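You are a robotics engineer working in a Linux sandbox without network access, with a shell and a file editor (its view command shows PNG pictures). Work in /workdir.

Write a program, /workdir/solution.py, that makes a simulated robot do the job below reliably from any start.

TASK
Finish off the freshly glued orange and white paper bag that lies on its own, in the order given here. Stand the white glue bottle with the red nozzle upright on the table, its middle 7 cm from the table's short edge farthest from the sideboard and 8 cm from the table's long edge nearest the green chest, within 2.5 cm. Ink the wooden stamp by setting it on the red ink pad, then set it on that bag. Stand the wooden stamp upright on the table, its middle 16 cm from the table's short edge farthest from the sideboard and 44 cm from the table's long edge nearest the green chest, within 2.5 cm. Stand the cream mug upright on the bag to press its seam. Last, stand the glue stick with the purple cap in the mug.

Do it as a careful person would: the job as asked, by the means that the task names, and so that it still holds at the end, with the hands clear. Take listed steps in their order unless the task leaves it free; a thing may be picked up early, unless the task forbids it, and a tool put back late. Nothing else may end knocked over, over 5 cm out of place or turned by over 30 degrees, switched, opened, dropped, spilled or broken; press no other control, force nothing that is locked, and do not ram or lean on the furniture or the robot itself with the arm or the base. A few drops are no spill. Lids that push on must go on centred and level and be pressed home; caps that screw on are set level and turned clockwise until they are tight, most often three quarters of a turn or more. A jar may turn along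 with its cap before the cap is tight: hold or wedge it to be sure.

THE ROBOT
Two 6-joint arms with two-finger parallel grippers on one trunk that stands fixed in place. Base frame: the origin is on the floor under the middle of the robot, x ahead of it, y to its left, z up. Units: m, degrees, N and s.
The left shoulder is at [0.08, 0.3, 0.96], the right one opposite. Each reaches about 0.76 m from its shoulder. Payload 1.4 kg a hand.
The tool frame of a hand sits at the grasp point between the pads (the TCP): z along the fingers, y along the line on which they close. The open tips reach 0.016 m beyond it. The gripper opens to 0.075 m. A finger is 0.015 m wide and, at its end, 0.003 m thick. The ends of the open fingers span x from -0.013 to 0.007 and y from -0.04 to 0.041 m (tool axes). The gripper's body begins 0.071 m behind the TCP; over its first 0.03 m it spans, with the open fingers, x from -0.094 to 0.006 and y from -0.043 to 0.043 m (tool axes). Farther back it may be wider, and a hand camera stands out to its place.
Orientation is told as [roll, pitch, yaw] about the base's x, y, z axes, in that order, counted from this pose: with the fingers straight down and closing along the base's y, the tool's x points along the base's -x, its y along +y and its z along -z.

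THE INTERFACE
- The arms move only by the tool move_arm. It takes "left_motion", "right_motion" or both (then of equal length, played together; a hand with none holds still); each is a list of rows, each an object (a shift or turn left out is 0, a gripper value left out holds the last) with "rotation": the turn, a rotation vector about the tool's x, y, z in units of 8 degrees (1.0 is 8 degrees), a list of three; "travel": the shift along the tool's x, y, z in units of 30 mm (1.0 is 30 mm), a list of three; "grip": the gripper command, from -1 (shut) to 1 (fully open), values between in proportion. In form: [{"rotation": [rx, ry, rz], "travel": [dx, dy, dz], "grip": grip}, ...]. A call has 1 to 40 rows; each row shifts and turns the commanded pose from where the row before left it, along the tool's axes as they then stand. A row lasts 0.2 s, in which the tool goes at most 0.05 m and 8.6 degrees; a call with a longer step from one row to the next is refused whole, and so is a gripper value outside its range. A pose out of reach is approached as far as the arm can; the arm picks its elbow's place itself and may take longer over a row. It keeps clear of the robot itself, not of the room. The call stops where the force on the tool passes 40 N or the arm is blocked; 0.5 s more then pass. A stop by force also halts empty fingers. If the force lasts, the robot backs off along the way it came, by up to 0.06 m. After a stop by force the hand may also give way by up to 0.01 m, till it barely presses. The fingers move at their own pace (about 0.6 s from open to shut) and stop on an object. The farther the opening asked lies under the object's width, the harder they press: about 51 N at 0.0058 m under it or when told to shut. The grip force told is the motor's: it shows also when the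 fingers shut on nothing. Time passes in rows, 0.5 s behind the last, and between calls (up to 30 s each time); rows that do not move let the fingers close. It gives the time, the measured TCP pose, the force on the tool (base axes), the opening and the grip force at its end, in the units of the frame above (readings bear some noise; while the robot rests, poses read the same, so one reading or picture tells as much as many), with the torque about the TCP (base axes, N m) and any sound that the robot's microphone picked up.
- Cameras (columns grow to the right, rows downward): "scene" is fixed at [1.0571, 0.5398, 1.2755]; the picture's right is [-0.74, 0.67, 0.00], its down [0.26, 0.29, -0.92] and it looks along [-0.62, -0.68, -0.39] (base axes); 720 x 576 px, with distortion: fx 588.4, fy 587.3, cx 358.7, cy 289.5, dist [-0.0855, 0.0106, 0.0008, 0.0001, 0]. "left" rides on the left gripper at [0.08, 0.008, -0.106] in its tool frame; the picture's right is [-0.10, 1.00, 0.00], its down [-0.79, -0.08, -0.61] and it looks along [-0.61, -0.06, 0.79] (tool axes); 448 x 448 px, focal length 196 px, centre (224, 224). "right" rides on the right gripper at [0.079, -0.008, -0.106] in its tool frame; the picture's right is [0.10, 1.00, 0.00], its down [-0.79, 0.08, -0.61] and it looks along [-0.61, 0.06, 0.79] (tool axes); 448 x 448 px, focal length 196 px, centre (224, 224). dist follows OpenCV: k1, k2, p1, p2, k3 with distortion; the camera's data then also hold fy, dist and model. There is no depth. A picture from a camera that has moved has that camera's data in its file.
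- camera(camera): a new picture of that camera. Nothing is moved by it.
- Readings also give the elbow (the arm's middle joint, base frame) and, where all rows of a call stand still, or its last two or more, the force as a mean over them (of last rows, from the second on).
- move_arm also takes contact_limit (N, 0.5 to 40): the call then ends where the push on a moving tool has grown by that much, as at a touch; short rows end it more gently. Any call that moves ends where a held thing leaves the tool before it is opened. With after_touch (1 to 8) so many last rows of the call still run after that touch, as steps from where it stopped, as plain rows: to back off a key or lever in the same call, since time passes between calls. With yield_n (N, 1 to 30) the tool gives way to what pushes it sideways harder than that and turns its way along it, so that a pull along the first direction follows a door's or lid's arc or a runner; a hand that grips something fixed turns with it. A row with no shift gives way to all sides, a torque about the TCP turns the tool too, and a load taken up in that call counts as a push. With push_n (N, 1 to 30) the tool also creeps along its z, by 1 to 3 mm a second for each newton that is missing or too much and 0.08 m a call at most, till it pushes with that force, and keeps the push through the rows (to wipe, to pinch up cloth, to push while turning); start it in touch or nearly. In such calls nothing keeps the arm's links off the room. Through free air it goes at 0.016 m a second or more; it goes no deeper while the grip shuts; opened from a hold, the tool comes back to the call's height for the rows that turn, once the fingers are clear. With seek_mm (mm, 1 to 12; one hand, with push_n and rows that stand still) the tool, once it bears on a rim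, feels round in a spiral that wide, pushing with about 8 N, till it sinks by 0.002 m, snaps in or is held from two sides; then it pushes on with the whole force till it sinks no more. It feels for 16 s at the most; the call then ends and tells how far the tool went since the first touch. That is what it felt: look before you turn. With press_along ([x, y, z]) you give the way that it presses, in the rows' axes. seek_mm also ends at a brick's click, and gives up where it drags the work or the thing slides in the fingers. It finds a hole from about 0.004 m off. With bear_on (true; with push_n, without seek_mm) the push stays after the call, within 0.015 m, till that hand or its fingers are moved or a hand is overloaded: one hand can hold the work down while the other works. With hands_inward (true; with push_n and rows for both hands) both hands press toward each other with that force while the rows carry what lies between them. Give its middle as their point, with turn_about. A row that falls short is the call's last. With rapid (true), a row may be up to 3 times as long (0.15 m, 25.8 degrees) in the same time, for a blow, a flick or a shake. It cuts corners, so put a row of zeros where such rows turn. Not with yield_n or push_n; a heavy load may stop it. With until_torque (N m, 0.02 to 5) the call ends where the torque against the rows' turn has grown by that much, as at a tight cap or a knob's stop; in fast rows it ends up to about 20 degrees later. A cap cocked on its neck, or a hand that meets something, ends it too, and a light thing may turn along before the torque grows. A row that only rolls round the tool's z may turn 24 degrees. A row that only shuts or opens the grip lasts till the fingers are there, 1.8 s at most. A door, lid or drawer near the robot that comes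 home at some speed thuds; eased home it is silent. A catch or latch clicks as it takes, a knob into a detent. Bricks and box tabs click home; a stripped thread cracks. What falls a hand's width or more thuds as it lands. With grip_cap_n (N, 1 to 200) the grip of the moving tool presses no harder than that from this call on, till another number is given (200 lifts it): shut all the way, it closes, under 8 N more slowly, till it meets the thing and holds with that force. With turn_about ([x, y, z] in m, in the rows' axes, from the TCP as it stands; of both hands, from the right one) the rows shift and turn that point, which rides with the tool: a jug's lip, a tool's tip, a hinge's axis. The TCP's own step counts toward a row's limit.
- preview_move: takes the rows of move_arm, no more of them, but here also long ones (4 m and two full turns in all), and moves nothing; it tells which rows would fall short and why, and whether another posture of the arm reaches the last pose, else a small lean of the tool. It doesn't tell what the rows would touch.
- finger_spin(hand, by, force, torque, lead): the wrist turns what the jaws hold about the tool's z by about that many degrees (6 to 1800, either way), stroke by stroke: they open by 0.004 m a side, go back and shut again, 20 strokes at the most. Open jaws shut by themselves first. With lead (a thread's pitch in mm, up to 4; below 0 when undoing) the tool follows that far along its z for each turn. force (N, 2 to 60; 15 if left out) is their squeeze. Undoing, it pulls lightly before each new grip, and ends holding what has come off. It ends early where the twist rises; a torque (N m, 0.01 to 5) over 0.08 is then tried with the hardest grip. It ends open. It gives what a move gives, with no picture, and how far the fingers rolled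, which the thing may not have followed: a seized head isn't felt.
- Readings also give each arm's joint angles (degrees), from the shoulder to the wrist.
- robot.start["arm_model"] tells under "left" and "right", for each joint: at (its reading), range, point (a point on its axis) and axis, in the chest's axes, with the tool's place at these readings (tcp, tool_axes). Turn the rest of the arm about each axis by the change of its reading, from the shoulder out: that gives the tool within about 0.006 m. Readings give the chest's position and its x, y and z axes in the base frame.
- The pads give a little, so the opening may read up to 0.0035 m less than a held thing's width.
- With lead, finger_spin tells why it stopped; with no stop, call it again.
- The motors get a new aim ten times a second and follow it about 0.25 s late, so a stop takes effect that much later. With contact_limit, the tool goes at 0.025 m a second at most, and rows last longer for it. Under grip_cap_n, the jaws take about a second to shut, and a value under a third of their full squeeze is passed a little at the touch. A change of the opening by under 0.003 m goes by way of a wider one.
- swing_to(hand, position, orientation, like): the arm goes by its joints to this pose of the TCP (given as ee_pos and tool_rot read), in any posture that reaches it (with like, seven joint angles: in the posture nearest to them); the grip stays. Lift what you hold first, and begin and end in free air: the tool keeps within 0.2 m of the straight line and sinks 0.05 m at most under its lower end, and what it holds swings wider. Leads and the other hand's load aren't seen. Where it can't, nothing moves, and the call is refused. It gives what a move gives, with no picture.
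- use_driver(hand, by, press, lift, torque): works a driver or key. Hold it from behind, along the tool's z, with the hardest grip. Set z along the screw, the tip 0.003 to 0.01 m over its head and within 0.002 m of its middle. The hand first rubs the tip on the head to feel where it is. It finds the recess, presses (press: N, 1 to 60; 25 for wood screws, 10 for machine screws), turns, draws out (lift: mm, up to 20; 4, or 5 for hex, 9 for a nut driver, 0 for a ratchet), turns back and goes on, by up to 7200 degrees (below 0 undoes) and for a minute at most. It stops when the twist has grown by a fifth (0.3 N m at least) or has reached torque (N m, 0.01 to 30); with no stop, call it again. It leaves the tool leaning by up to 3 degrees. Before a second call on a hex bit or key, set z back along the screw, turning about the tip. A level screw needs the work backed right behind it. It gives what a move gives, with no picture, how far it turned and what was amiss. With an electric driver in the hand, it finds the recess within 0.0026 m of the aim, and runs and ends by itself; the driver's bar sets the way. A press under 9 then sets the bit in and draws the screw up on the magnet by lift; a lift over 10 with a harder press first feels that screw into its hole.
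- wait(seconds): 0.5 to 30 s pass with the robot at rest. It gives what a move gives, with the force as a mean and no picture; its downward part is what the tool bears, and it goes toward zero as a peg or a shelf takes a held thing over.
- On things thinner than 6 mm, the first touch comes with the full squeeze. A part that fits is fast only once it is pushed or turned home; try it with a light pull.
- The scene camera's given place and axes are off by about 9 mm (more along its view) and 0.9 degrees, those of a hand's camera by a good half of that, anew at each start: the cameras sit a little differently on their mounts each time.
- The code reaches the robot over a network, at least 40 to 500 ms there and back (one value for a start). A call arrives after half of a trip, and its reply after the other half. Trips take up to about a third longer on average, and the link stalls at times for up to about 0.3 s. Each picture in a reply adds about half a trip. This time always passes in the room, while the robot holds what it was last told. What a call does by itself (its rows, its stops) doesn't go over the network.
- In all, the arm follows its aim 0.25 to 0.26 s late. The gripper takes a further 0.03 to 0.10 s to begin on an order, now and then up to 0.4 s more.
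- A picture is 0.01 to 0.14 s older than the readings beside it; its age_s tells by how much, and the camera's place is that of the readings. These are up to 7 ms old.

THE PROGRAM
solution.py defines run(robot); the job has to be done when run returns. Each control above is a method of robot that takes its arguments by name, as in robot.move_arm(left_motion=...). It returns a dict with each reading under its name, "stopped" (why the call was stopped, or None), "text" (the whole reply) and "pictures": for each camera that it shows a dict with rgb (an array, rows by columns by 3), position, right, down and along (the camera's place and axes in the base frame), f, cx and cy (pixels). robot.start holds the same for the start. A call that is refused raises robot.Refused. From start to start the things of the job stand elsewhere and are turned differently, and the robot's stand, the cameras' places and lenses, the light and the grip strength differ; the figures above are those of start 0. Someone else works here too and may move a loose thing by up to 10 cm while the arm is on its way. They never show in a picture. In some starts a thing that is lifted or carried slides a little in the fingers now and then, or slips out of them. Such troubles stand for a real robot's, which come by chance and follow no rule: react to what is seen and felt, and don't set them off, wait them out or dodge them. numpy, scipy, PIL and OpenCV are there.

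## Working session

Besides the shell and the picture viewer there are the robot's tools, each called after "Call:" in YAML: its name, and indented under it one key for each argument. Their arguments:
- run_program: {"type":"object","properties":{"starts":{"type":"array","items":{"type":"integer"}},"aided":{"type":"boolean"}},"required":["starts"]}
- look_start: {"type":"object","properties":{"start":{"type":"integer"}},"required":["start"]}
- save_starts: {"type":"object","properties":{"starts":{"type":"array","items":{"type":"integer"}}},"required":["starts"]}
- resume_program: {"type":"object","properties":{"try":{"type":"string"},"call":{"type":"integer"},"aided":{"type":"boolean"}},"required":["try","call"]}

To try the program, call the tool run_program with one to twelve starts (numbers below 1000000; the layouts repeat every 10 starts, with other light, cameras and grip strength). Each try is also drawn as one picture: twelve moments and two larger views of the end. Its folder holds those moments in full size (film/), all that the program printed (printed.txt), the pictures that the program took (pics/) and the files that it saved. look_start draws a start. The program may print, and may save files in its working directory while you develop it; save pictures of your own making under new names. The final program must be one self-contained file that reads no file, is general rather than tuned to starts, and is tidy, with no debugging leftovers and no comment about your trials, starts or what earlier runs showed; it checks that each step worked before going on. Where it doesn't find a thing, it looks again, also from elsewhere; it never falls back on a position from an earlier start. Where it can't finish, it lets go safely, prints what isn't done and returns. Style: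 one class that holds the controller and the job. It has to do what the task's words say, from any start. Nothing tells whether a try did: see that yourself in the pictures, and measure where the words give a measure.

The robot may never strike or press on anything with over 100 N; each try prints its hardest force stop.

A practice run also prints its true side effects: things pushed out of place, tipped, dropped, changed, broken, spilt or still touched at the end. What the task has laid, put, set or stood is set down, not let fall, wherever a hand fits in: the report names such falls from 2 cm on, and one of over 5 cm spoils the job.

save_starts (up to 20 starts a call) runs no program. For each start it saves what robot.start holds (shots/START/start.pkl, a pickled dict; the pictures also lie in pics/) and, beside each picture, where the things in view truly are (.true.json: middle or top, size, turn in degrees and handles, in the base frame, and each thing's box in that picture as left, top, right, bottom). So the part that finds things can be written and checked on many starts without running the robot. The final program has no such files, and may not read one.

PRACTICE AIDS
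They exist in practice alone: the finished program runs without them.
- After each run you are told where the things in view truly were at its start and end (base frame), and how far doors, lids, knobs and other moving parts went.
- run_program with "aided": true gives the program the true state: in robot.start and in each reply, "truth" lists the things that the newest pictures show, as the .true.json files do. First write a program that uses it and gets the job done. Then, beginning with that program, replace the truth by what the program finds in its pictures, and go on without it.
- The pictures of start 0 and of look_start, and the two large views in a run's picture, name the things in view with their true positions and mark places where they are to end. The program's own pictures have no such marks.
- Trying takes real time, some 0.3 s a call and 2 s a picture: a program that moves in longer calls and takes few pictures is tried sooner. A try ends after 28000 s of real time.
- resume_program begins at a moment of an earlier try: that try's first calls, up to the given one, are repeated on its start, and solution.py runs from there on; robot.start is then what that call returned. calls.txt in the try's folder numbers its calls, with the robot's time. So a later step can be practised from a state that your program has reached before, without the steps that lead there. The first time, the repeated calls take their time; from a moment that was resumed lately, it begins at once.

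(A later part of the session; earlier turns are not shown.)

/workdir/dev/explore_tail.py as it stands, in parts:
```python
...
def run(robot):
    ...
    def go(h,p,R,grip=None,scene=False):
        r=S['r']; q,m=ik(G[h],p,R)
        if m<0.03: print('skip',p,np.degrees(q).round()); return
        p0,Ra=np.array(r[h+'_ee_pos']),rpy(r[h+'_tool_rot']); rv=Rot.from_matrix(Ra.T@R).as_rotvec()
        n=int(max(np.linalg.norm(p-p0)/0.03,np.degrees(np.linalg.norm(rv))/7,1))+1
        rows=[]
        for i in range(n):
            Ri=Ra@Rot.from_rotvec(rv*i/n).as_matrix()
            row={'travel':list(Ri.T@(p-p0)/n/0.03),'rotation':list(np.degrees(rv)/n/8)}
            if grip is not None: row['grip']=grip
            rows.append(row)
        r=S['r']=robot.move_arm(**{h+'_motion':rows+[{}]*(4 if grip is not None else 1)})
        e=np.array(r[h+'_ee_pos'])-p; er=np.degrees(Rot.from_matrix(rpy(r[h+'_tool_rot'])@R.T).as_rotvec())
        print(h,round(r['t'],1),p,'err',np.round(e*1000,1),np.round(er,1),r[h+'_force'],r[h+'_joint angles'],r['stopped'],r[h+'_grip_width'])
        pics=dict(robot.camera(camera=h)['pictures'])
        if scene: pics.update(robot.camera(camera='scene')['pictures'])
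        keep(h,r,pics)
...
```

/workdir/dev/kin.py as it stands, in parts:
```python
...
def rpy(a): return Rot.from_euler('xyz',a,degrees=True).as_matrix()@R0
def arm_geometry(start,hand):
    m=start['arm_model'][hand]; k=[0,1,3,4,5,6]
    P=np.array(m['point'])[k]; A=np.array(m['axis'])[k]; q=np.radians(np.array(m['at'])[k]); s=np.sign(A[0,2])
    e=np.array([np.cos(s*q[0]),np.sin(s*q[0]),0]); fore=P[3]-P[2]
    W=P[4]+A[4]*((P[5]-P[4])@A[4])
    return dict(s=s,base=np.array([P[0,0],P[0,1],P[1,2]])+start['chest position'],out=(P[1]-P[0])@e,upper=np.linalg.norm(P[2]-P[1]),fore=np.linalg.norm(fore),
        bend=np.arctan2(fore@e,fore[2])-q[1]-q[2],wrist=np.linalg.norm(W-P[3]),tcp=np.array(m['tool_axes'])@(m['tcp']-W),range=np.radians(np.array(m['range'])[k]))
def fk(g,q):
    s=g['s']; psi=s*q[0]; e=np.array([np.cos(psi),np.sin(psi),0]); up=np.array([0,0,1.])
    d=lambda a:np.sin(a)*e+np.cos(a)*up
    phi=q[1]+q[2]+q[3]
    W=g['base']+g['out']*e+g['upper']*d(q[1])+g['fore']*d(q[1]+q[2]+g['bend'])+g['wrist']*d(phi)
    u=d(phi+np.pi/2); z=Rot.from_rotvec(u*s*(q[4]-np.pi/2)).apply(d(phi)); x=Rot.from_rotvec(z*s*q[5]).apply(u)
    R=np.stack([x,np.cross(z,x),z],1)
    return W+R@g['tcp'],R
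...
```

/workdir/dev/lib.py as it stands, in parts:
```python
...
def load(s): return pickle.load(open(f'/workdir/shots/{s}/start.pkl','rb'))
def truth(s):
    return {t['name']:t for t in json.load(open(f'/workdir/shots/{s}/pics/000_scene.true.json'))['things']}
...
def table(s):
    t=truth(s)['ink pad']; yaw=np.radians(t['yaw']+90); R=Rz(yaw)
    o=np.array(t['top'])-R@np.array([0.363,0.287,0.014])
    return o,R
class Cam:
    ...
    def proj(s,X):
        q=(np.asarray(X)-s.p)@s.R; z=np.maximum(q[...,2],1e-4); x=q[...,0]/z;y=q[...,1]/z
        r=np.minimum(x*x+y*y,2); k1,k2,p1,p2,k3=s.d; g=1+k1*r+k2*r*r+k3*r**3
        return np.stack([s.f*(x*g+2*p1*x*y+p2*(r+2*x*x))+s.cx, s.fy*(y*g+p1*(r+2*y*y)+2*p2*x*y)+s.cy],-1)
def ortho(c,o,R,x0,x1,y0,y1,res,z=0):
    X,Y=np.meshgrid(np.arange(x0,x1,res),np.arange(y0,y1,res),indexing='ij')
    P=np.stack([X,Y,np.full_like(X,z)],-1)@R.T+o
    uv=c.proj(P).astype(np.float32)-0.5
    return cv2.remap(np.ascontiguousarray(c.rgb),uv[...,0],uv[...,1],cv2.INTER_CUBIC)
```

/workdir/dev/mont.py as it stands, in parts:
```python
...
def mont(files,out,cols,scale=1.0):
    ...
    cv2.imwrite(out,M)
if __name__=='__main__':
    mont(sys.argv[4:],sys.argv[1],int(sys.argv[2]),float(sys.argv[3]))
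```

View /workdir/dev/a.png

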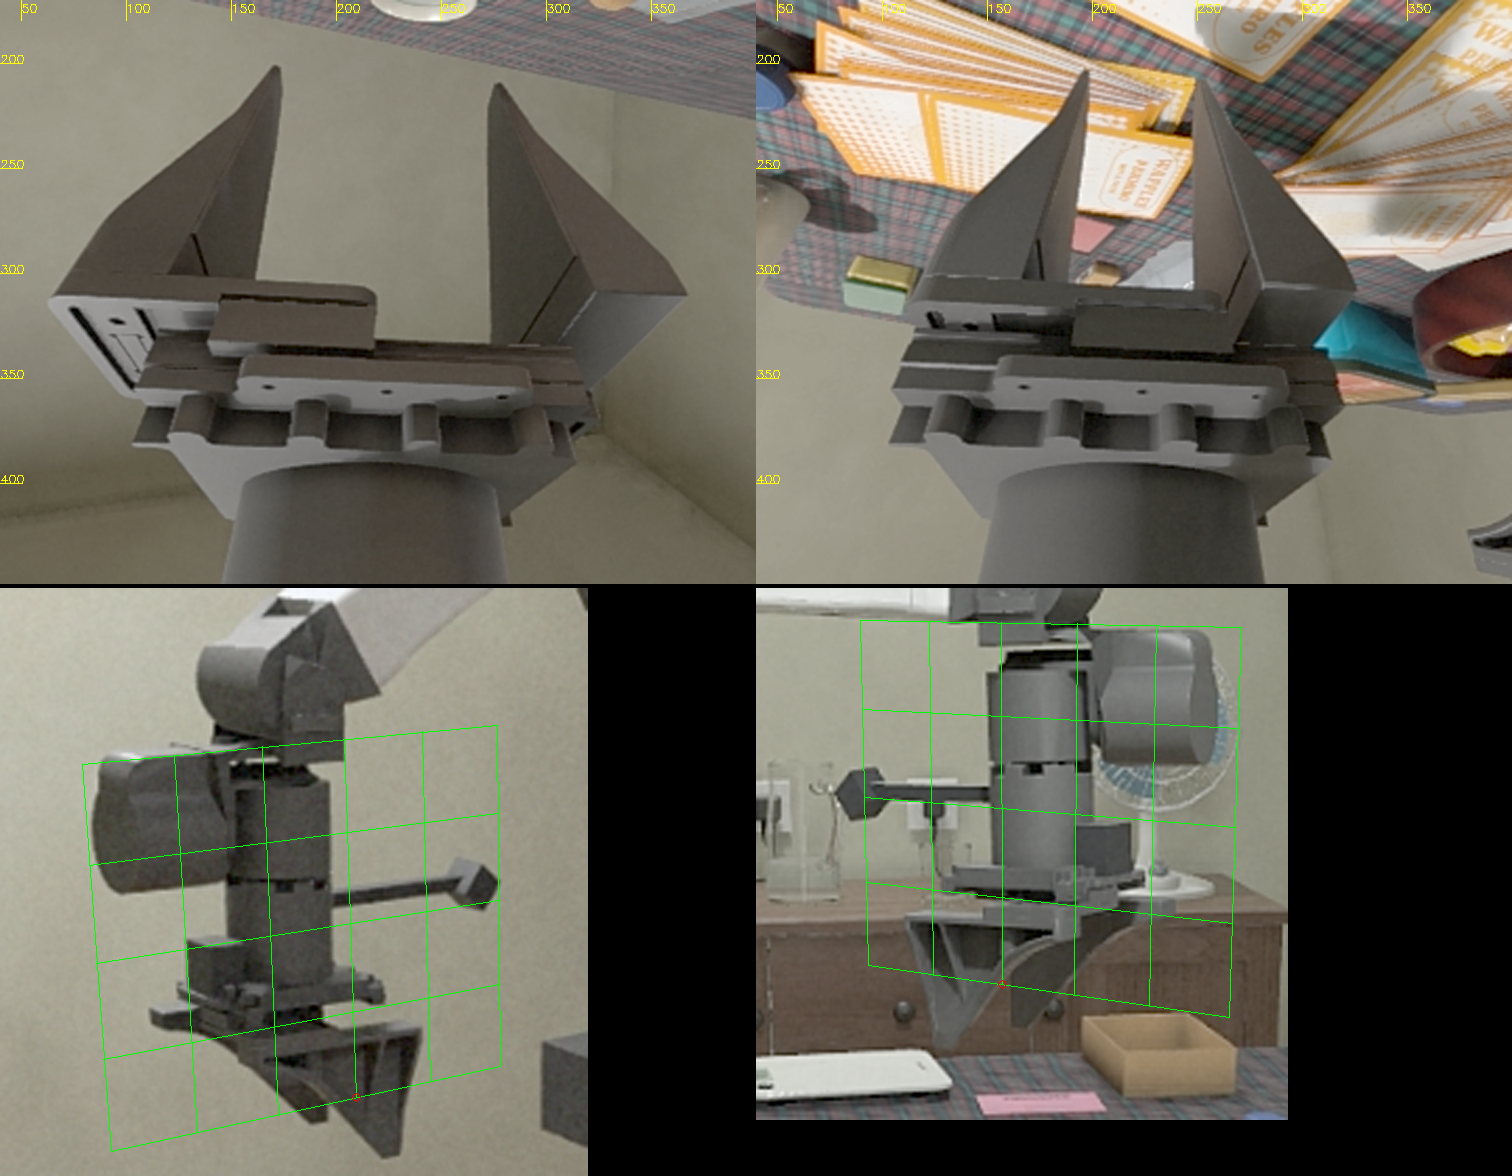

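```bash
cd /workdir
python3 - <<'E'
import sys; sys.path.insert(0,'dev')
from lib import *; from mont import mont
np.set_printoptions(precision=2,suppress=True,linewidth=200)
for s in range(20):
    st=load(s); o,R=table(s); cam=Cam(st['pictures']['scene'])
    def col(x0,x1,y0,y1,z=0):
        im=ortho(cam,o,R,x0,x1,y0,y1,.002,z).reshape(-1,3).astype(float); im=im[im.sum(1)>0]; return im
    c=col(.42,.5,.12,.2); m=c.mean(0); L=c.sum(1)
    b=col(.07,.12,.22,.31); p=col(.355,.375,.265,.31,.014)
    print(s,'cloth',m.round(),'Lrange',np.percentile(L,[2,98])/L.mean(),'rg',np.percentile((c[:,0]-c[:,1])/L,[5,95]),'rb',np.percentile((c[:,0]-c[:,2])/L,[5,95]),'bag',np.percentile(b,80,axis=0),'pad',np.median(p,0))
for r in ('004_start7','004_start16'):
  log=pickle.load(open(f'runs/{r}/log.pkl','rb'))
  for i in (3,12,13,16,30,32):
    d=log[i]; im=d['pictures'][d['tag']]['rgb']; print(r,i,im.mean((0,1)),im[400:,380:].mean((0,1)),im[400:,200:240].mean((0,1)))
E
```

```text
0 cloth [79. 71. 70.] Lrange [0.43 1.35] rg [-0.11  0.16] rb [-0.09  0.16] bag [235. 224. 208.] pad [167.  75.  68.]
1 cloth [74. 71. 73.] Lrange [0.66 1.32] rg [-0.11  0.14] rb [-0.11  0.12] bag [228. 220. 212.] pad [164.  91.  89.]
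2 cloth [101.  94.  94.] Lrange [0.3  1.42] rg [-0.11  0.14] rb [-0.09  0.14] bag [255. 255. 251.] pad [228. 126. 119.]
3 cloth [77. 74. 76.] Lrange [0.58 1.35] rg [-0.13  0.16] rb [-0.13  0.15] bag [224. 219. 201.] pad [163.  83.  80.]
4 cloth [73. 69. 72.] Lrange [0.5 1.3] rg [-0.11  0.14] rb [-0.12  0.12] bag [222. 218. 212.] pad [152.  75.  73.]
5 cloth [71. 67. 68.] Lrange [0.27 1.53] rg [-0.12  0.17] rb [-0.12  0.16] bag [185. 180. 170.] pad [173.  88.  84.]
6 cloth [98. 90. 92.] Lrange [0.28 1.37] rg [-0.11  0.16] rb [-0.11  0.14] bag [251. 241. 226.] pad [207.  96.  92.]
7 cloth [76. 71. 72.] Lrange [0.25 1.54] rg [-0.12  0.18] rb [-0.12  0.18] bag [233. 224. 209.] pad [184.  93.  89.]
8 cloth [50. 46. 47.] Lrange [0.27 2.15] rg [-0.11  0.13] rb [-0.1   0.14] bag [237. 230. 216.] pad [169.  98.  98.]
9 cloth [69. 63. 65.] Lrange [0.26 1.41] rg [-0.12  0.19] rb [-0.13  0.17] bag [210. 199. 186.] pad [158.  82.  83.]
10 cloth [95. 88. 85.] Lrange [0.62 1.32] rg [-0.12  0.17] rb [-0.09  0.17] bag [167. 157. 137.] pad [203. 105.  96.]
11 cloth [126. 122. 109.] Lrange [0.44 1.98] rg [-0.1   0.11] rb [-0.09  0.11] bag [245. 242. 235.] pad [107.  76.  74.]
12 cloth [84. 77. 75.] Lrange [0.34 1.41] rg [-0.12  0.19] rb [-0.09  0.19] bag [230. 218. 201.] pad [192.  83.  76.]
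13 cloth [88. 84. 86.] Lrange [0.64 1.31] rg [-0.13  0.16] rb [-0.12  0.15] bag [236. 229. 214.] pad [182.  82.  79.]
14 cloth [116. 104.  95.] Lrange [0.44 2.13] rg [-0.1   0.19] rb [-0.09  0.18] bag [232. 218. 204.] pad [175.  89.  84.]
15 cloth [84. 77. 76.] Lrange [0.31 1.44] rg [-0.12  0.2 ] rb [-0.1  0.2] bag [244. 232. 220.] pad [189.  79.  73.]
16 cloth [60. 56. 56.] Lrange [0.29 1.82] rg [-0.13  0.18] rb [-0.11  0.18] bag [157.2 141.  114.2] pad [178.  98.  95.]
17 cloth [58. 53. 55.] Lrange [0.19 1.68] rg [-0.13  0.18] rb [-0.12  0.17] bag [215. 205. 193.] pad [147.  67.  65.]
18 cloth [66. 61. 59.] Lrange [0.2  1.65] rg [-0.13  0.19] rb [-0.12  0.19] bag [213. 196. 174.] pad [168.  99.  97.]
19 cloth [64. 62. 64.] Lrange [0.35 1.49] rg [-0.13  0.14] rb [-0.13  0.13] bag [172.2 166.2 147. ] pad [160.  84.  82.]
004_start7 3 [84.04 77.32 66.63] [80.   76.62 61.22] [19.64 18.79 16.1 ]
004_start7 12 [68.87 62.01 53.57] [48.35 44.49 31.15] [27.52 23.99 19.09]
004_start7 13 [71.23 64.26 55.08] [54.1  49.81 35.03] [34.8  29.7  24.38]
004_start7 16 [66.41 60.97 49.1 ] [43.33 39.55 26.57] [24.48 21.71 17.43]
004_start7 30 [80.06 70.49 60.44] [52.09 48.08 32.64] [22.94 19.75 15.52]
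004_start7 32 [108.87  98.05  81.32] [98.03 93.41 73.83] [20.17 19.2  16.23]
004_start16 3 [81.63 77.86 69.05] [82.03 81.49 67.06] [16.76 16.9  14.77]
004_start16 12 [72.18 68.91 61.06] [49.16 46.85 33.26] [27.2  25.07 20.85]
004_start16 13 [59.86 56.22 49.1 ] [48.98 46.77 33.89] [27.77 24.45 20.33]
004_start16 16 [68.25 65.11 54.18] [47.34 45.4  32.11] [22.73 21.54 18.34]
004_start16 30 [82.73 72.78 63.65] [57.29 51.7  35.54] [26.3  22.12 17.69]
004_start16 32 [94.75 84.72 72.2 ] [100.44  95.29  77.72] [15.38 14.26 11.9 ]
```

```bash
cd /workdir; cat > dev/reg.py <<'E'
import sys; sys.path.insert(0,'/workdir/dev')
from lib import *; from kin import *; from mont import mont
import copy
TOP=0.75; RES=0.002
def blur(a,s): return cv2.GaussianBlur(a,(0,0),s)
def finger_pts(w):
    out=[]
    for s in(-1,1):
        out.append(np.array([(x,s*(w/2+y),z) for z,xs,t in((.016,(.004,-.006),.003),(-.02,(.004,-.025),.014),(-.045,(.004,-.055),.026),(-.062,(.004,-.09),.028)) for x in xs for y in(0,t)]))
    out.append(np.array([(x,y,z) for x in(0.005,-.09) for y in(-.052,.052) for z in(-.056,-.09)]))
    out.append(np.array([(x,y,z) for x in(-0.012,-.07) for y in(-.03,.03) for z in(-.09,-.15)]))
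    return out
def free_mask(c,p,R,w):
    m=np.zeros(c.rgb.shape[:2],np.uint8)
    for P in finger_pts(w):
        cv2.fillConvexPoly(m,cv2.convexHull(np.int32(np.clip(c.proj(p+P@R.T),-2000,2000))),1)
    return 1-cv2.dilate(m,np.ones((21,21)))
def back(c,uv,z=TOP):
    x=(uv[...,0]-c.cx)/c.f; y=(uv[...,1]-c.cy)/c.fy; x0,y0=x,y; k1,k2,p1,p2,k3=c.d
    if k1:
      for _ in range(5):
        r=x*x+y*y; g=1+k1*r+k2*r*r; x,y=(x0-2*p1*x*y-p2*(r+2*x*x))/g,(y0-p1*(r+2*y*y)-2*p2*x*y)/g
    d=np.stack([x,y,np.ones_like(x)],-1)@c.R.T
    return c.p+d*((z-c.p[2])/d[...,2])[...,None]
X0,Y0,NX,NY=0.1,-0.6,440,680
GRID=np.stack(list(np.meshgrid(X0+RES*np.arange(NX),Y0+RES*np.arange(NY),indexing='ij'))+[np.full((NX,NY),TOP)],-1).astype(np.float32)
def plan(c):
    uv=c.proj(GRID).astype(np.float32)-.5
    im=cv2.remap(blur(c.rgb.astype(np.float32),.6),uv[...,0],uv[...,1],cv2.INTER_LINEAR)
    ok=cv2.remap(getattr(c,'free',np.ones(c.rgb.shape[:2],np.uint8)),uv[...,0],uv[...,1],cv2.INTER_NEAREST)>0
    d=GRID-c.p; depth=d@c.R[:,2]; dist=np.linalg.norm(d,axis=-1)
    foot=depth**2/dist/c.f*dist/(c.p[2]-TOP)
    ok&=(depth>.02)&(foot<.009)
    ok=cv2.erode(ok.astype(np.uint8),np.ones((3,3)))>0
    L=im.sum(-1)+12; rg=(im[...,0]-im[...,1])/L; gb=(im[...,1]-im[...,2])/L
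    plain=(gb<.04)&(gb>-.06)&(L<480)&(abs(rg-.03)<.25)&ok
    w=plain.astype(np.float32); mean=lambda a,s,w:blur(a*w,s)/(blur(w,s)+1e-4)
    dev=blur(rg,.8)-mean(rg,5,w)
    teal=blur(((rg<-.025)&plain).astype(np.float32),6); red=blur(((rg>.05)&plain).astype(np.float32),6)
    cloth=plain&(teal>.05)&(red>.05)
    cloth=cv2.morphologyEx(cloth.astype(np.uint8),cv2.MORPH_CLOSE,np.ones((3,3)))
    cloth=cv2.erode(cloth,np.ones((3,3)))
    w=cloth.astype(np.float32); F=[]
    for a,s in((rg,7),(np.log(L),3)):
        h=mean(a,1,w)-mean(a,s,w); h=h/np.sqrt(mean(h*h,7,w)+2e-5); F.append(np.clip(h,-2,2)*w)
    return dict(F=np.stack([F[0],.6*F[1]],-1),cloth=w,ok=ok,im=im,paper=(((gb>.12)&(L>150))|(L>480))&ok)
def votes(A,B,r,half=10,step=12):
    out=[];maps=[]
    cov=cv2.blur(A['cloth']*cv2.blur(B['cloth'],(r,r)),(2*half+1,)*2)
    EB=(B['F']**2).sum(-1); EA=(A['F']**2).sum(-1); n=half+r
    for i in range(n,NX-n,step):
        for j in range(n,NY-n,step):
            if cov[i,j]<.35: continue
            a=np.s_[i-half:i+half+1,j-half:j+half+1]; b=np.s_[i-n:i+n+1,j-n:j+n+1]
            cc=lambda u,v:cv2.matchTemplate(u[b],v[a],cv2.TM_CCORR)
            m=cc(B['F'],A['F'])/np.sqrt((cc(EB,A['cloth'])+25)*(cc(B['cloth'],EA)+25))
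            w=A['cloth'][a]*B['cloth'][a]+1e-3; g=(GRID[a]*w[...,None]).sum((0,1))/w.sum(); g[2]=TOP
            out.append(g); maps.append(m)
    return np.array(out).reshape(-1,3),np.array(maps).reshape(-1,2*r+1,2*r+1)
def plane_jac(c,X):
    d=X-c.p; Pm=np.eye(3)-d[:,:,None]*np.array([0,0,1.])/d[:,2,None,None]
    S=np.cross(np.eye(3)[None],d[:,None,:]).transpose(0,2,1)
    return np.concatenate([Pm,Pm@S],2)[:,:2]
def moved(c,x):
    c=copy.copy(c); c.p=c.p+x[:3]; c.R=Rot.from_rotvec(x[3:]).as_matrix()@c.R; return c
def search(c,X,maps,C,rng=np.random.default_rng(0)):
    r=maps.shape[1]//2; J=plane_jac(c,X)/RES; Lc=np.linalg.cholesky(C); J=J@Lc
    pad=np.pad(maps,((0,0),(1,1),(1,1))); k=np.arange(len(X))[:,None]
    def score(Z,M):
        ij=np.clip(np.rint(J@Z.T).astype(int)+r+1,0,2*r+2); return M[k,ij[:,0],ij[:,1]].sum(0)-.12*(Z*Z).sum(1)
    Z=rng.normal(size=(20000,6))
    H=np.linalg.cholesky(np.linalg.inv(np.einsum('kai,kaj->ij',J,J)/len(X)/6+np.eye(6)*2))
    sc=score(Z,pad); Z=Z[np.argsort(-sc)[:100]]
    for s in(.7,.7,.5,.5,.4,.3,.3,.2,.15,.1):
        T=Z[:,None]+s*rng.normal(size=(len(Z),50,6))@H.T; T[:,0]=Z
        sc=score(T.reshape(-1,6),pad).reshape(len(Z),-1); Z=T[np.arange(len(Z)),sc.argmax(1)]; sc=sc.max(1)
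    b=sc.argmax(); far=np.linalg.norm(J@(Z-Z[b]).T,axis=1).mean(0)>5
    return Lc@Z[b],sc[b],sc[far].max() if far.any() else 0
def peaks(X,maps):
    r=maps.shape[1]//2; A=[];B=[];Q=[]
    for x,m in zip(X,maps):
        i,j=np.unravel_index(m.argmax(),m.shape)
        if min(i,j)==0 or max(i,j)==2*r or m[i,j]<.5: continue
        di=.5*(m[i+1,j]-m[i-1,j])/(2*m[i,j]-m[i+1,j]-m[i-1,j]); dj=.5*(m[i,j+1]-m[i,j-1])/(2*m[i,j]-m[i,j+1]-m[i,j-1])
        A.append(x);B.append(x+RES*np.array([i+di-r,j+dj-r,0]));Q.append(m[i,j])
    return np.array(A).reshape(-1,3),np.array(B).reshape(-1,3),np.array(Q)
def refine(c,ref,C):
    for it in range(3):
        A,B,Q=peaks(*votes(plan(c),ref,4))
        if len(A)<5: return c,0,0
        J=plane_jac(c,A).reshape(-1,6); e=(B-A)[:,:2]; x=np.zeros(6)
        for _ in range(5):
            r=e-(J@x).reshape(-1,2); w=np.repeat(1/(1+(r*r).sum(1)/.0015**2),2)/.001**2
            x=np.linalg.solve(J.T@(J*w[:,None])+np.linalg.inv(C),J.T@(w*e.ravel()))
        c=moved(c,x)
    return c,len(A),np.median(np.linalg.norm(r,axis=1))
def hand_cam(d,h):
    c=Cam(d['pictures'][h]); c.free=free_mask(c,np.array(d[h+'_ee_pos']),rpy(d[h+'_tool_rot']),d[h+'_grip_width']); return c
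if __name__=='__main__':
    import time
    np.set_printoptions(precision=1,suppress=True,linewidth=200)
    run=sys.argv[1]
    log=pickle.load(open(f'runs/{run}/log.pkl','rb'))
    sc=Cam(log[0]['pictures']['scene']); ref=plan(sc)
    C=np.diag(np.array([.012,.012,.008,.045,.045,.045])**2)
    ims=[]; res={}
    for i,d in enumerate(log):
        h=d['tag']
        if h=='start': continue
        t=time.time(); c=hand_cam(d,h); A=plan(c); X,maps=votes(A,ref,22)
        if len(X)<5: print(i,'few'); continue
        x,s1,s2=search(c,X,maps,C); c2,n,e=refine(moved(c,x),ref,C)
        T=c2.R@c.R.T; p=np.array(d[h+'_ee_pos'])
        print(i,h,len(X),round(s1,1),round(s2,1),n,round(e*1000,2),'dTCP',(c2.p+T@(p-c.p)-p)*1000,'rot',np.degrees(Rot.from_matrix(T).as_rotvec()),round(time.time()-t,1))
        res[i]=(c2.p,c2.R)
        if i in(3,12,30): A=plan(c2); ims.append(np.uint8(np.clip(A['im'][...,::-1]*(.5+1.2*A['cloth'][...,None]),0,255)))
    ims.append(np.uint8(np.clip(ref['im'][...,::-1]*(.5+1.2*ref['cloth'][...,None]),0,255)))
    mont(ims,'dev/a.png',2); pickle.dump(res,open(f'runs/{run}/poses.pkl','wb'))
E
python3 dev/reg.py 004_start7
```

```text
1 right 43 32.2 29.3 64 0.61 dTCP [20.9 -0.4 -5.4] rot [-1.  -0.2  2.9] 0.5
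2 right 30 22.2 19.4 48 0.43 dTCP [21.  -0.3 -5. ] rot [-0.8 -0.   3. ] 0.4
3 right 31 23.0 17.6 47 0.6 dTCP [19.5 -2.8 -4.7] rot [-0.9 -0.6  3.2] 0.4
4 right 31 22.7 21.2 52 0.39 dTCP [21.2 -3.1 -4.4] rot [-0.7 -1.2  2.3] 0.4
5 right 21 15.2 15.2 24 0.42 dTCP [-12.5  -5.1  -1.3] rot [0.8 0.5 2.9] 0.3
6 right 54 39.3 33.9 66 0.9 dTCP [16.3 -2.9 -3.9] rot [-1.8 -0.9  2.3] 0.5
7 right 23 16.2 14.7 45 0.7 dTCP [17.8 -2.2 -5.6] rot [-0.5 -1.3  3.3] 0.4
8 right 38 28.1 24.7 53 1.02 dTCP [17.1 -2.1 -7.3] rot [-1.  -1.5  2.8] 0.4
9 right 40 28.2 24.5 48 0.5 dTCP [20.2 -2.2 -4.8] rot [-1.3 -0.4  2.2] 0.4
10 right 66 48.6 39.1 70 0.74 dTCP [11.1 -1.2 -3.5] rot [-1.8 -0.2  2.6] 0.5
11 right 79 62.7 51.2 84 0.39 dTCP [ 9.5  0.9 -4.1] rot [-2.1 -0.3  2.1] 0.6
12 right 45 36.8 28.4 48 0.25 dTCP [ 7.3  2.1 -5.2] rot [-2.1 -0.2  1.8] 0.4
13 right 42 33.9 21.2 42 0.24 dTCP [ 7.1  3.1 -4.4] rot [-2.1 -0.3  1.7] 0.4
14 right 42 32.8 0 44 0.29 dTCP [ 7.6  3.7 -4.5] rot [-2.  -0.8  1.4] 0.4
15 right 37 29.1 0 35 0.2 dTCP [ 9.5  4.9 -5.8] rot [-1.9  0.6  1.8] 0.4
16 right 45 36.1 29.5 43 0.22 dTCP [11.   4.5 -5.3] rot [-1.8  0.5  1.9] 0.4
17 right 69 56.3 44.6 74 0.34 dTCP [12.1  0.3 -4.9] rot [-1.8  0.1  2. ] 0.5
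18 right 33 25.8 18.5 38 0.52 dTCP [14.3  2.1 -5.4] rot [-1.3 -0.2  2.8] 0.4
19 right 89 68.5 50.9 95 0.86 dTCP [13.1 -3.  -4.5] rot [-1.4 -0.2  2.6] 0.6
20 right 27 20.0 18.1 36 0.78 dTCP [16.7 -4.5 -3.6] rot [-1.7 -0.8  2.5] 0.3
21 right 35 25.0 21.8 44 0.93 dTCP [17.1 -3.9 -3.1] rot [-2.2 -0.6  2.1] 0.4
22 right 40 28.9 25.3 52 0.94 dTCP [16.6 -4.4 -3.2] rot [-1.9 -0.8  2.2] 0.4
23 right 25 18.1 16.1 35 0.69 dTCP [16.7 -4.7 -3.7] rot [-1.6 -0.8  2.7] 0.3
24 right 60 44.6 33.4 91 1.02 dTCP [18.7 -2.  -6.4] rot [-1.  -0.4  3.3] 0.5
25 right 19 13.9 10.9 23 0.33 dTCP [25.6  4.3 -6.9] rot [-1.   0.1  3.1] 0.3
26 left 27 21.2 16.1 37 0.44 dTCP [ 16.   -4.4 -13.4] rot [-1.4  2.5  2. ] 0.4
27 left 17 12.9 10.0 27 0.59 dTCP [ 15.1   0.6 -13.3] rot [0.1 1.2 2.7] 0.3
28 left 67 46.9 25.4 74 0.82 dTCP [ 19.4   0.8 -17.1] rot [0.  3.1 0.9] 0.5
29 left 55 38.9 26.6 68 0.68 dTCP [ 17.    0.7 -16.3] rot [-0.6  3.2  0.6] 0.5
30 left 48 32.9 25.9 53 0.52 dTCP [ 14.8   0.8 -16.5] rot [-0.5  3.1  0.4] 0.4
31 left 35 20.9 16.6 43 0.51 dTCP [ 13.7   0.  -15.6] rot [-0.1  3.2  0.6] 0.4
32 left 64 43.1 28.5 71 1.03 dTCP [ 22.5   2.6 -16.8] rot [0.2 3.2 1.4] 0.5
33 left 30 20.3 12.3 35 0.58 dTCP [ 24.    4.3 -14.1] rot [0.7 2.9 1.8] 0.4
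34 left 42 28.3 20.7 46 0.77 dTCP [ 24.7   4.5 -13.9] rot [0.5 2.8 1.8] 0.4
35 left 43 28.5 22.6 56 0.62 dTCP [ 25.1   4.4 -13.8] rot [0.6 2.8 1.9] 0.4
36 left 26 17.3 11.5 31 0.52 dTCP [ 24.2   4.2 -13.8] rot [0.8 2.9 1.9] 0.3
```

View /workdir/dev/a.png

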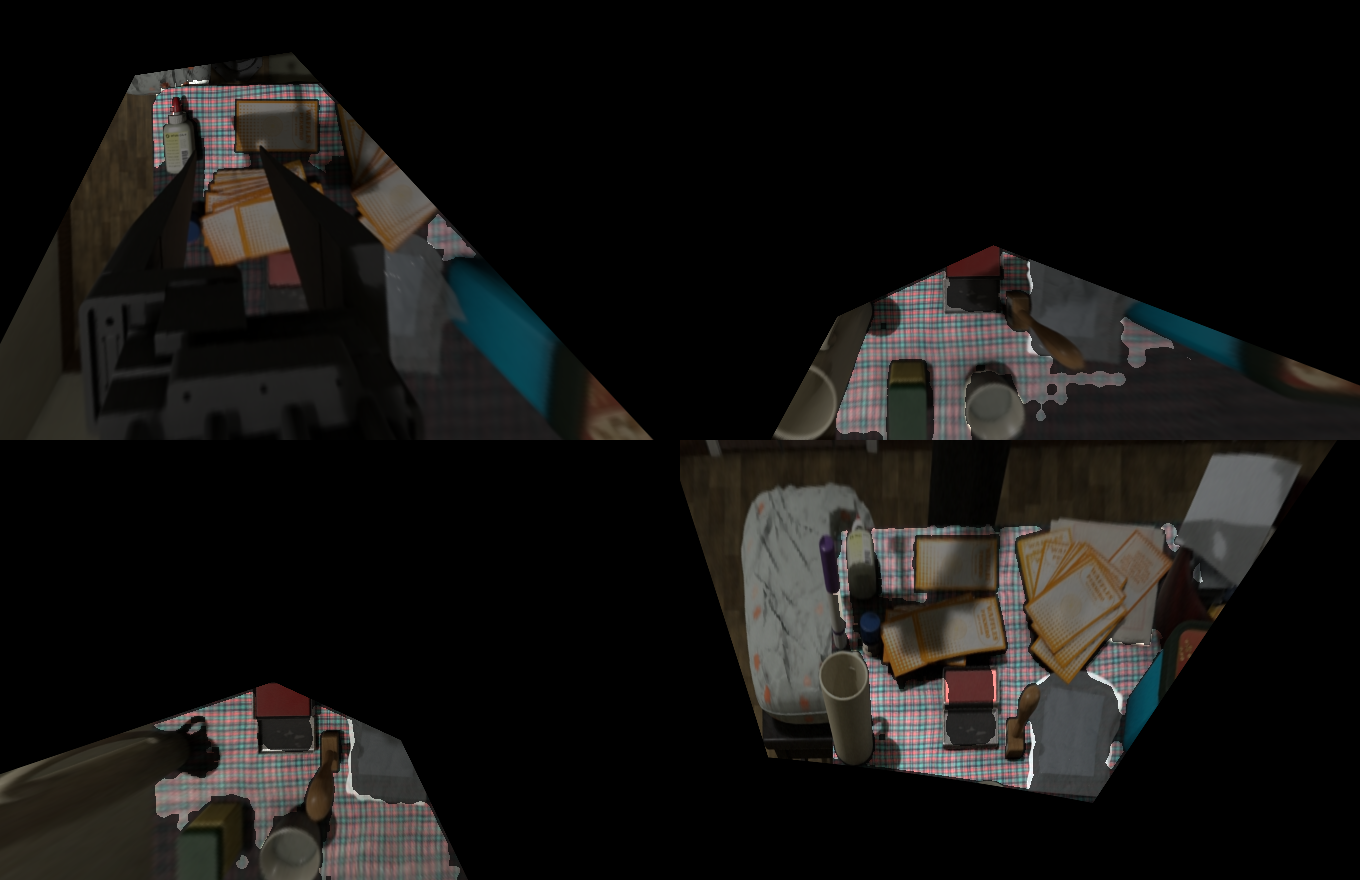

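```bash
cd /workdir; python3 dev/reg.py 004_start16 | cut -c1-100 | awk 'NR%4==1'; cat > dev/bundle.py <<'E'
from reg import *
np.set_printoptions(precision=1,suppress=True,linewidth=200)
def axes(g,q):
    s=g['s']; psi=s*q[0]; e=np.array([np.cos(psi),np.sin(psi),0]); up=np.array([0,0,1.]); n=np.cross(up,e)
    d=lambda a:np.sin(a)*e+np.cos(a)*up
    phi=q[1]+q[2]+q[3]; S=g['base']+g['out']*e; E=S+g['upper']*d(q[1]); J=E+g['fore']*d(q[1]+q[2]+g['bend']); W=J+g['wrist']*d(phi)
    p,R=fk(g,q); u=d(phi+np.pi/2)
    return np.array([g['base'],S,E,J,W,W]),np.array([up,n,n,n,u,R[:,2]]),p,R
def design(g,q,c):
    P,A,p,R=axes(g,q); tw=np.concatenate([np.cross(A,c.p-P),A],1)
    com=[(P[1]+P[2])/2,(P[2]+P[3])/2,P[4],P[4]+.07*R[:,2]]; m=[1.4,1.,.8,.8]
    tau=[sum(mm*np.cross(cc-P[j],[0,0,-9.8])@A[j] for k,(mm,cc) in enumerate(zip(m,com)) if k>=min(j-1,3)) for j in range(1,5)]
    cols=list(tw)+[tw[j+1]*tau[j] for j in range(4)]+[np.r_[R[:,k],0,0,0] for k in range(3)]+[np.r_[0,0,0,R[:,k]] for k in range(3)]
    return np.array(cols).T,np.array(tau)
if __name__=='__main__':
  for run in sys.argv[1:]:
    log=pickle.load(open(f'runs/{run}/log.pkl','rb')); poses=pickle.load(open(f'runs/{run}/poses.pkl','rb'))
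    sc0=Cam(log[0]['pictures']['scene']); ref=plan(sc0); V=[]
    for i,(p,R) in poses.items():
        d=log[i]; h=d['tag']; c0=hand_cam(d,h); c=copy.copy(c0); c.p,c.R=p,R
        A,B,Q=peaks(*votes(plan(c),ref,4))
        if len(A)<25 or i==5: continue
        q=np.radians(np.array(d[h+'_joint angles'])[[0,1,3,4,5,6]]); D,tau=design(arm_geometry(log[0],h),q,c0)
        V.append(dict(i=i,h=h,c0=c0,a=c.proj(A),b=sc0.proj(B),D=D,q=q,tau=tau,tcp=np.array(d[h+'_ee_pos']),x=np.r_[c.p-c0.p,Rot.from_matrix(c.R@c0.R.T).as_rotvec()]))
    K=16; n=6+2*K+6*len(V); x=np.zeros(n)
    for k,v in enumerate(V): x[6+2*K+6*k:][:6]=v['x']
    sig=np.r_[[.007]*3,[.01]*3,([.03]*6+[.005,.005,.02,.02]+[.005]*3+[.006]*3)*2]
    for it in range(8):
        H=np.zeros((n,n)); g=np.zeros(n); H[range(len(sig)),range(len(sig))]=sig**-2; g[:len(sig)]=-x[:len(sig)]/sig**2
        sc=moved(sc0,x[:6])
        for k,v in enumerate(V):
            ix=6+2*K+6*k+np.arange(6); ia=6+K*(v['h']=='right')+np.arange(K)
            c=moved(v['c0'],x[ix]); A=back(c,v['a']); B=back(sc,v['b']); r=(B-A)[:,:2]
            J=np.concatenate([plane_jac(c,A),-plane_jac(sc,B)],2).reshape(-1,12); w=np.repeat(1/(1+(r*r).sum(1)/.0015**2),2)/.0012**2
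            I=np.r_[ix,0:6]; H[np.ix_(I,I)]+=J.T@(J*w[:,None]); g[I]+=J.T@(w*r.ravel())
            J=np.c_[np.eye(6),-v['D']]; I=np.r_[ix,ia]; w=np.array([.0015]*3+[.006]*3)**-2; e=J@x[I]; v['e']=e; v['c']=c; v['r']=np.median(np.linalg.norm(r,axis=1))
            H[np.ix_(I,I)]+=J.T@(J*w[:,None]); g[I]-=J.T@(w*e)
        x+=np.linalg.solve(H,g)
    print(run,'scene',x[:3]*1000,np.degrees(x[3:6]))
    for a in(0,1): t=x[6+K*a:][:K]; print('LR'[a],'joint',np.degrees(t[:6]),'compl',np.degrees(t[6:10]).round(2).tolist(),'mount',t[10:13]*1000,np.degrees(t[13:]))
    for v in V:
        T=v['c'].R@v['c0'].R.T; p=v['tcp']
        if len(sys.argv)==2: print(v['i'],v['h'][0],np.degrees(v['q']).round(),'r',round(v['r']*1000,1),'e',v['e'][:3]*1000,np.degrees(v['e'][3:]),'dTCP',(v['c'].p+T@(p-v['c0'].p)-p)*1000,np.degrees(Rot.from_matrix(T).as_rotvec()))
    E=np.array([v['e'] for v in V]); print('rms',E[:,:3].std(0)*1000,np.degrees(E[:,3:].std(0)).round(2).tolist())
    pickle.dump({'scene':(sc.p,sc.R),**{v['i']:(v['c'].p,v['c'].R) for v in V}},open(f'runs/{run}/poses2.pkl','wb'))
E
python3 dev/bundle.py 004_start16;  python3 dev/bundle.py 004_start7 004_start7 | head -4
```

```text
1 right 33 23.0 22.7 37 0.92 dTCP [6.2 6.5 7.9] rot [-1.4 -1.4 -2. ] 0.4
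5 right 13 8.4 8.0 16 0.49 dTCP [ 2.4  9.7 12.3] rot [-4.2 -0.9 -1.6] 0.3
9 right 32 19.3 18.0 49 0.66 dTCP [-34.9  19.8   9.8] rot [-2.  -2.3 -1.5] 0.4
13 right 53 43.1 36.0 63 0.4 dTCP [-19.2  14.6   1.8] rot [ 0.4  0.4 -2. ] 0.4
17 right 74 59.8 46.4 89 0.43 dTCP [-24.6  10.8   6.6] rot [-0.6 -0.6 -2.5] 0.5
21 right 21 13.6 11.3 25 0.79 dTCP [6.7 8.8 4.6] rot [ 0.3 -1.9 -1.4] 0.3
25 right 14 9.1 8.7 15 0.27 dTCP [-15.6   0.1  15.8] rot [-1.5 -2.2 -3.4] 0.3
29 left 53 42.5 36.3 64 0.73 dTCP [-29.7  12.3   1. ] rot [1.9 0.  0. ] 0.4
33 left 20 12.1 11.7 35 0.94 dTCP [-40.5  18.5   4.6] rot [ 2.1 -1.5 -0.6] 0.3
004_start16 scene [-19.4  11.8  -2.1] [-0.1 -0.7  1.3]
L joint [-1.1  6.2 -0.3 -2.  -2.2 -1.5] compl [-0.33, -0.15, 2.96, 0.59] mount [  7.8  -0.7 -16.1] [-0.4 -0.1 -0. ]
R joint [ 1.9  1.5  1.4 -2.7  1.1  2.1] compl [-0.13, 0.13, 1.59, -0.02] mount [-1.9 -7.8 -8.7] [ 0.3 -0.5  0.2]
1 r [ 8. 18. 98. 64. 90.  8.] r 3.6 e [15.8  1.8 -2.8] [-0.3 -2.3 -0.7] dTCP [22.2 -0.7 -1.6] [-1.5 -3.  -1.1]
2 r [  8.  20. 107.  52.  90.   8.] r 0.4 e [-3.6 -0.7  0.5] [ 0.1  0.6 -0.2] dTCP [-4.5 -2.1 -1.5] [-1.1 -0.1 -0.6]
3 r [ 26.  23. 106.  52.  90.  26.] r 0.5 e [-3.5 -0.  -0.2] [-0.1  0.4 -0. ] dTCP [-5.8 -2.6 -2. ] [-1.2 -0.8 -0.4]
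4 r [ 31.  23. 105.  52.  90. -13.] r 0.9 e [-8.1 -1.8  0.4] [-0.5  1.6 -0.1] dTCP [-7.9 -0.8 -2.3] [-1.2  0.3 -0.4]
6 r [ 34.  13. 108.  39.  91.   3.] r 0.5 e [-6.7  1.5  1.6] [ 0.1 -0.1  0.1] dTCP [-11.4  -0.6  -0. ] [-0.5 -0.1 -0.6]
8 r [22. 36. 82. 68. 60. -9.] r 1.9 e [15.8 -1.4 -1.8] [ 0.8 -1.  -0.3] dTCP [21.5 -1.2 -7.2] [-0.6 -1.6 -0.5]
9 r [ 45.  36.  79.  72. 118.  17.] r 0.6 e [-7.4 -4.2 -2.6] [-1.1  0.8 -0.3] dTCP [-8.3  2.  -1.2] [-0.7 -1.8 -0. ]
10 r [ 28.  31.  79.  53. 100.  26.] r 0.6 e [-2.3 -0.7 -0.2] [0.  0.2 0.1] dTCP [-9.5  0.9 -0.5] [-0.5 -0.5 -0.5]
11 r [23. 40. 66. 45. 97. 12.] r 0.4 e [-2.7  1.   0.1] [ 0.1 -0.   0. ] dTCP [-12.    4.4  -0.2] [-0.1  0.  -0.7]
12 r [20. 54. 47. 34. 93.  3.] r 0.3 e [-1.2  1.5 -0.3] [ 0.1 -0.1  0.1] dTCP [-13.2   7.8  -1. ] [ 0.5  0.6 -0.5]
13 r [16. 58. 55. 17. 91.  1.] r 0.3 e [0.8 2.9 0.2] [ 0.  -0.2  0. ] dTCP [-13.1   9.4  -1.1] [ 0.6  0.8 -0.6]
14 r [ 12.  62.  53.  12.  72. -14.] r 0.4 e [-3.1  3.3  0.2] [-0.1  0.1 -0. ] dTCP [-14.1  10.   -2.2] [ 0.6  1.7 -0.5]
15 r [11. 52. 54. 26. 98.  6.] r 0.2 e [2.2 1.  0.4] [ 0.  -0.2  0.1] dTCP [-10.7   9.2  -1.2] [ 0.6  0.5 -0.5]
16 r [ 5. 52. 49. 39. 94.  5.] r 0.2 e [ 0.7 -0.9 -0.5] [-0.   0.1 -0.3] dTCP [-8.6  6.7 -1.1] [ 0.4  0.6 -0.9]
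17 r [12. 34. 68. 49. 96. 10.] r 0.4 e [-1.5 -1.7  0. ] [ 0.1 -0.1 -0.1] dTCP [-8.8  2.4 -0.7] [-0.1  0.1 -0.8]
18 r [ 7. 40. 60. 69. 92.  7.] r 0.5 e [-5.5 -1.1 -1.3] [0.  0.8 0.1] dTCP [-6.3  2.6 -1.8] [-0.8  0.1 -0.5]
19 r [27. 36. 58. 74. 96. 26.] r 0.6 e [-5.9 -2.1 -0.3] [-0.2  0.5 -0.1] dTCP [-9.4  0.2 -0.9] [-0.8 -0.3 -0.6]
21 r [39. 32. 95. 44. 94. 19.] r 21.4 e [6.7 0.7 1.5] [ 0.2 -1.   0.3] dTCP [3.6 0.2 3.8] [-0.3 -2.1 -0.2]
22 r [39. 32. 95. 44. 93. 19.] r 11.8 e [15.2 -0.3 -1. ] [ 0.6 -1.  -0.3] dTCP [12.7 -1.   1.3] [ 0.1 -2.  -0.8]
24 r [24. 24. 84. 72. 90. 23.] r 0.5 e [-7.4 -1.2  0.7] [-0.3  0.5  0. ] dTCP [-7.  -1.7 -1.8] [-1.4 -0.7 -0.3]
26 l [14. 27. 77. 75. 90. 14.] r 1.8 e [ 6.2 -2.6  0.3] [-0.  -0.8  0.3] dTCP [11.2 -7.   1.2] [ 2.6 -1.2  0.8]
27 l [40. 38. 73. 70. 90.  1.] r 1.6 e [7.7 2.8 1.8] [ 0.3 -1.6  0.9] dTCP [12.   0.3  3.9] [ 2.  -3.6  1.3]
28 l [38. 43. 60. 58. 92.  7.] r 0.5 e [-5.3 -0.4 -1. ] [-0.1  0.8 -0.6] dTCP [-17.2  -1.1  -3.2] [2.  0.3 0.7]
29 l [27. 48. 53. 49. 94.  7.] r 0.4 e [-3.4  0.6  0.3] [-0.   0.3 -0.5] dTCP [-19.6  -1.2  -3.5] [1.9 0.8 1. ]
30 l [24. 61. 40. 34. 93.  3.] r 0.5 e [ 1.3 -0.2 -0.3] [ 0.3 -0.5 -0.4] dTCP [-20.6  -0.7  -7. ] [1.7 1.  1.5]
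31 l [22. 63. 46. 20. 92.  2.] r 0.5 e [ 2.4 -0.1  1.1] [ 0.4 -0.8 -0.3] dTCP [-20.7  -0.6  -7.8] [1.6 1.1 1.6]
32 l [42. 39. 71. 56. 93. 11.] r 0.5 e [-5.6  1.2 -0.8] [ 0.2  1.  -0.2] dTCP [-15.3   0.1  -2.8] [2.2 0.  0.8]
33 l [49. 38. 86. 46. 93. 19.] r 0.5 e [-5.4  0.7 -0.5] [ 0.2  0.7 -0. ] dTCP [-14.4   0.1  -2.3] [ 2.1 -0.6  0.9]
34 l [49. 38. 86. 46. 93. 19.] r 7.5 e [15.4 -0.8 -1.1] [ 0.2 -1.8  1.2] dTCP [11.1  0.2  0.8] [ 2.1 -3.1  2.1]
35 l [49. 38. 86. 45. 93. 19.] r 0.6 e [-4.8  0.5  0.2] [ 0.2  1.  -0. ] dTCP [-14.3  -0.2  -2. ] [ 2.1 -0.4  0.9]
36 l [49. 38. 86. 46. 93. 19.] r 0.5 e [-6.1  0.  -0.2] [ 0.1  0.7 -0.1] dTCP [-15.1  -1.   -1.9] [ 2.  -0.7  0.7]
rms [7.2 1.6 1.1] [0.31, 0.88, 0.37]
004_start7 scene [3.5 8.4 9.4] [-0.4  0.1  0.2]
L joint [ 1.   0.6  0.6  1.8  1.5 -0.6] compl [0.01, -0.05, 0.22, -0.11] mount [-5.8  3.7  3.6] [ 0.1 -0.  -0.1]
R joint [ 1.2 -0.3  0.5 -0.6  1.1 -1.5] compl [-0.01, 0.01, 0.54, 0.42] mount [ 2.9 -1.  -0.9] [ 0.3 -0.  -0.1]
rms [0.5 0.6 0.4] [0.16, 0.08, 0.19]
```

```bash
cd /workdir
cat > dev/elev.py <<'E'
from reg import *
log=pickle.load(open('runs/004_start7/log.pkl','rb')); poses=pickle.load(open('runs/004_start7/poses2.pkl','rb'))
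def cam(i):
    c=Cam(log[0]['pictures']['scene']) if i=='scene' else Cam(log[i]['pictures'][log[i]['tag']]); c.p,c.R=poses[i]; return c
def sheet(c,o,U,V,ur,vr,res=.0003):
    a,b=np.meshgrid(np.arange(*ur,res),np.arange(vr[1],vr[0],-res)); P=o+a[...,None]*U+b[...,None]*V
    uv=c.proj(P).astype(np.float32)-.5; im=cv2.remap(c.rgb,uv[...,0],uv[...,1],cv2.INTER_CUBIC)[...,::-1]
    im=np.uint8(255*(im/255.)**.7).copy()
    for u in range(int(np.ceil(ur[0]*100)),int(ur[1]*100)+1):
        for v in range(int(np.ceil(vr[0]*100)),int(vr[1]*100)+1):
            cv2.circle(im,(int((u/100-ur[0])/res),int((vr[1]-v/100)/res)),2 if u%5==0 and v%5==0 else 1,(0,255,0) if u and v else (255,0,0),-1)
    return im
def elev(i,xy,**k):
    c=cam(i); o=np.r_[xy,.75]; d=o-c.p; d[2]=0; d/=np.linalg.norm(d)
    return sheet(c,o,np.array([d[1],-d[0],0]),np.array([0,0,1.]),(-.06,.06),(-.02,.11),**k)
if __name__=='__main__':
    ex,ey=np.eye(3)[:2]
    ims=[sheet(cam(3),np.array([.329,-.047,.751]),ey,-ex,(-.1,.1),(-.07,.11),.0005),sheet(cam(11),np.array([.603,-.023,.764]),ey,-ex,(-.08,.08),(-.11,.06),.0004),
      sheet(cam(2),np.array([.353,-.238,.765]),ey,-ex,(-.085,.06),(-.06,.125),.0004),sheet(cam(3),np.array([.24,-.31,.75]),ey,-ex,(-.03,.17),(-.17,.03),.0005),
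      elev(14,(.704,.064)),elev(30,(.704,.064)),elev(16,(.689,-.252)),elev(10,(.49,-.283))]
    mont(ims,'dev/a.png',4)
E
python3 dev/elev.py
```

```text
(no output)
```

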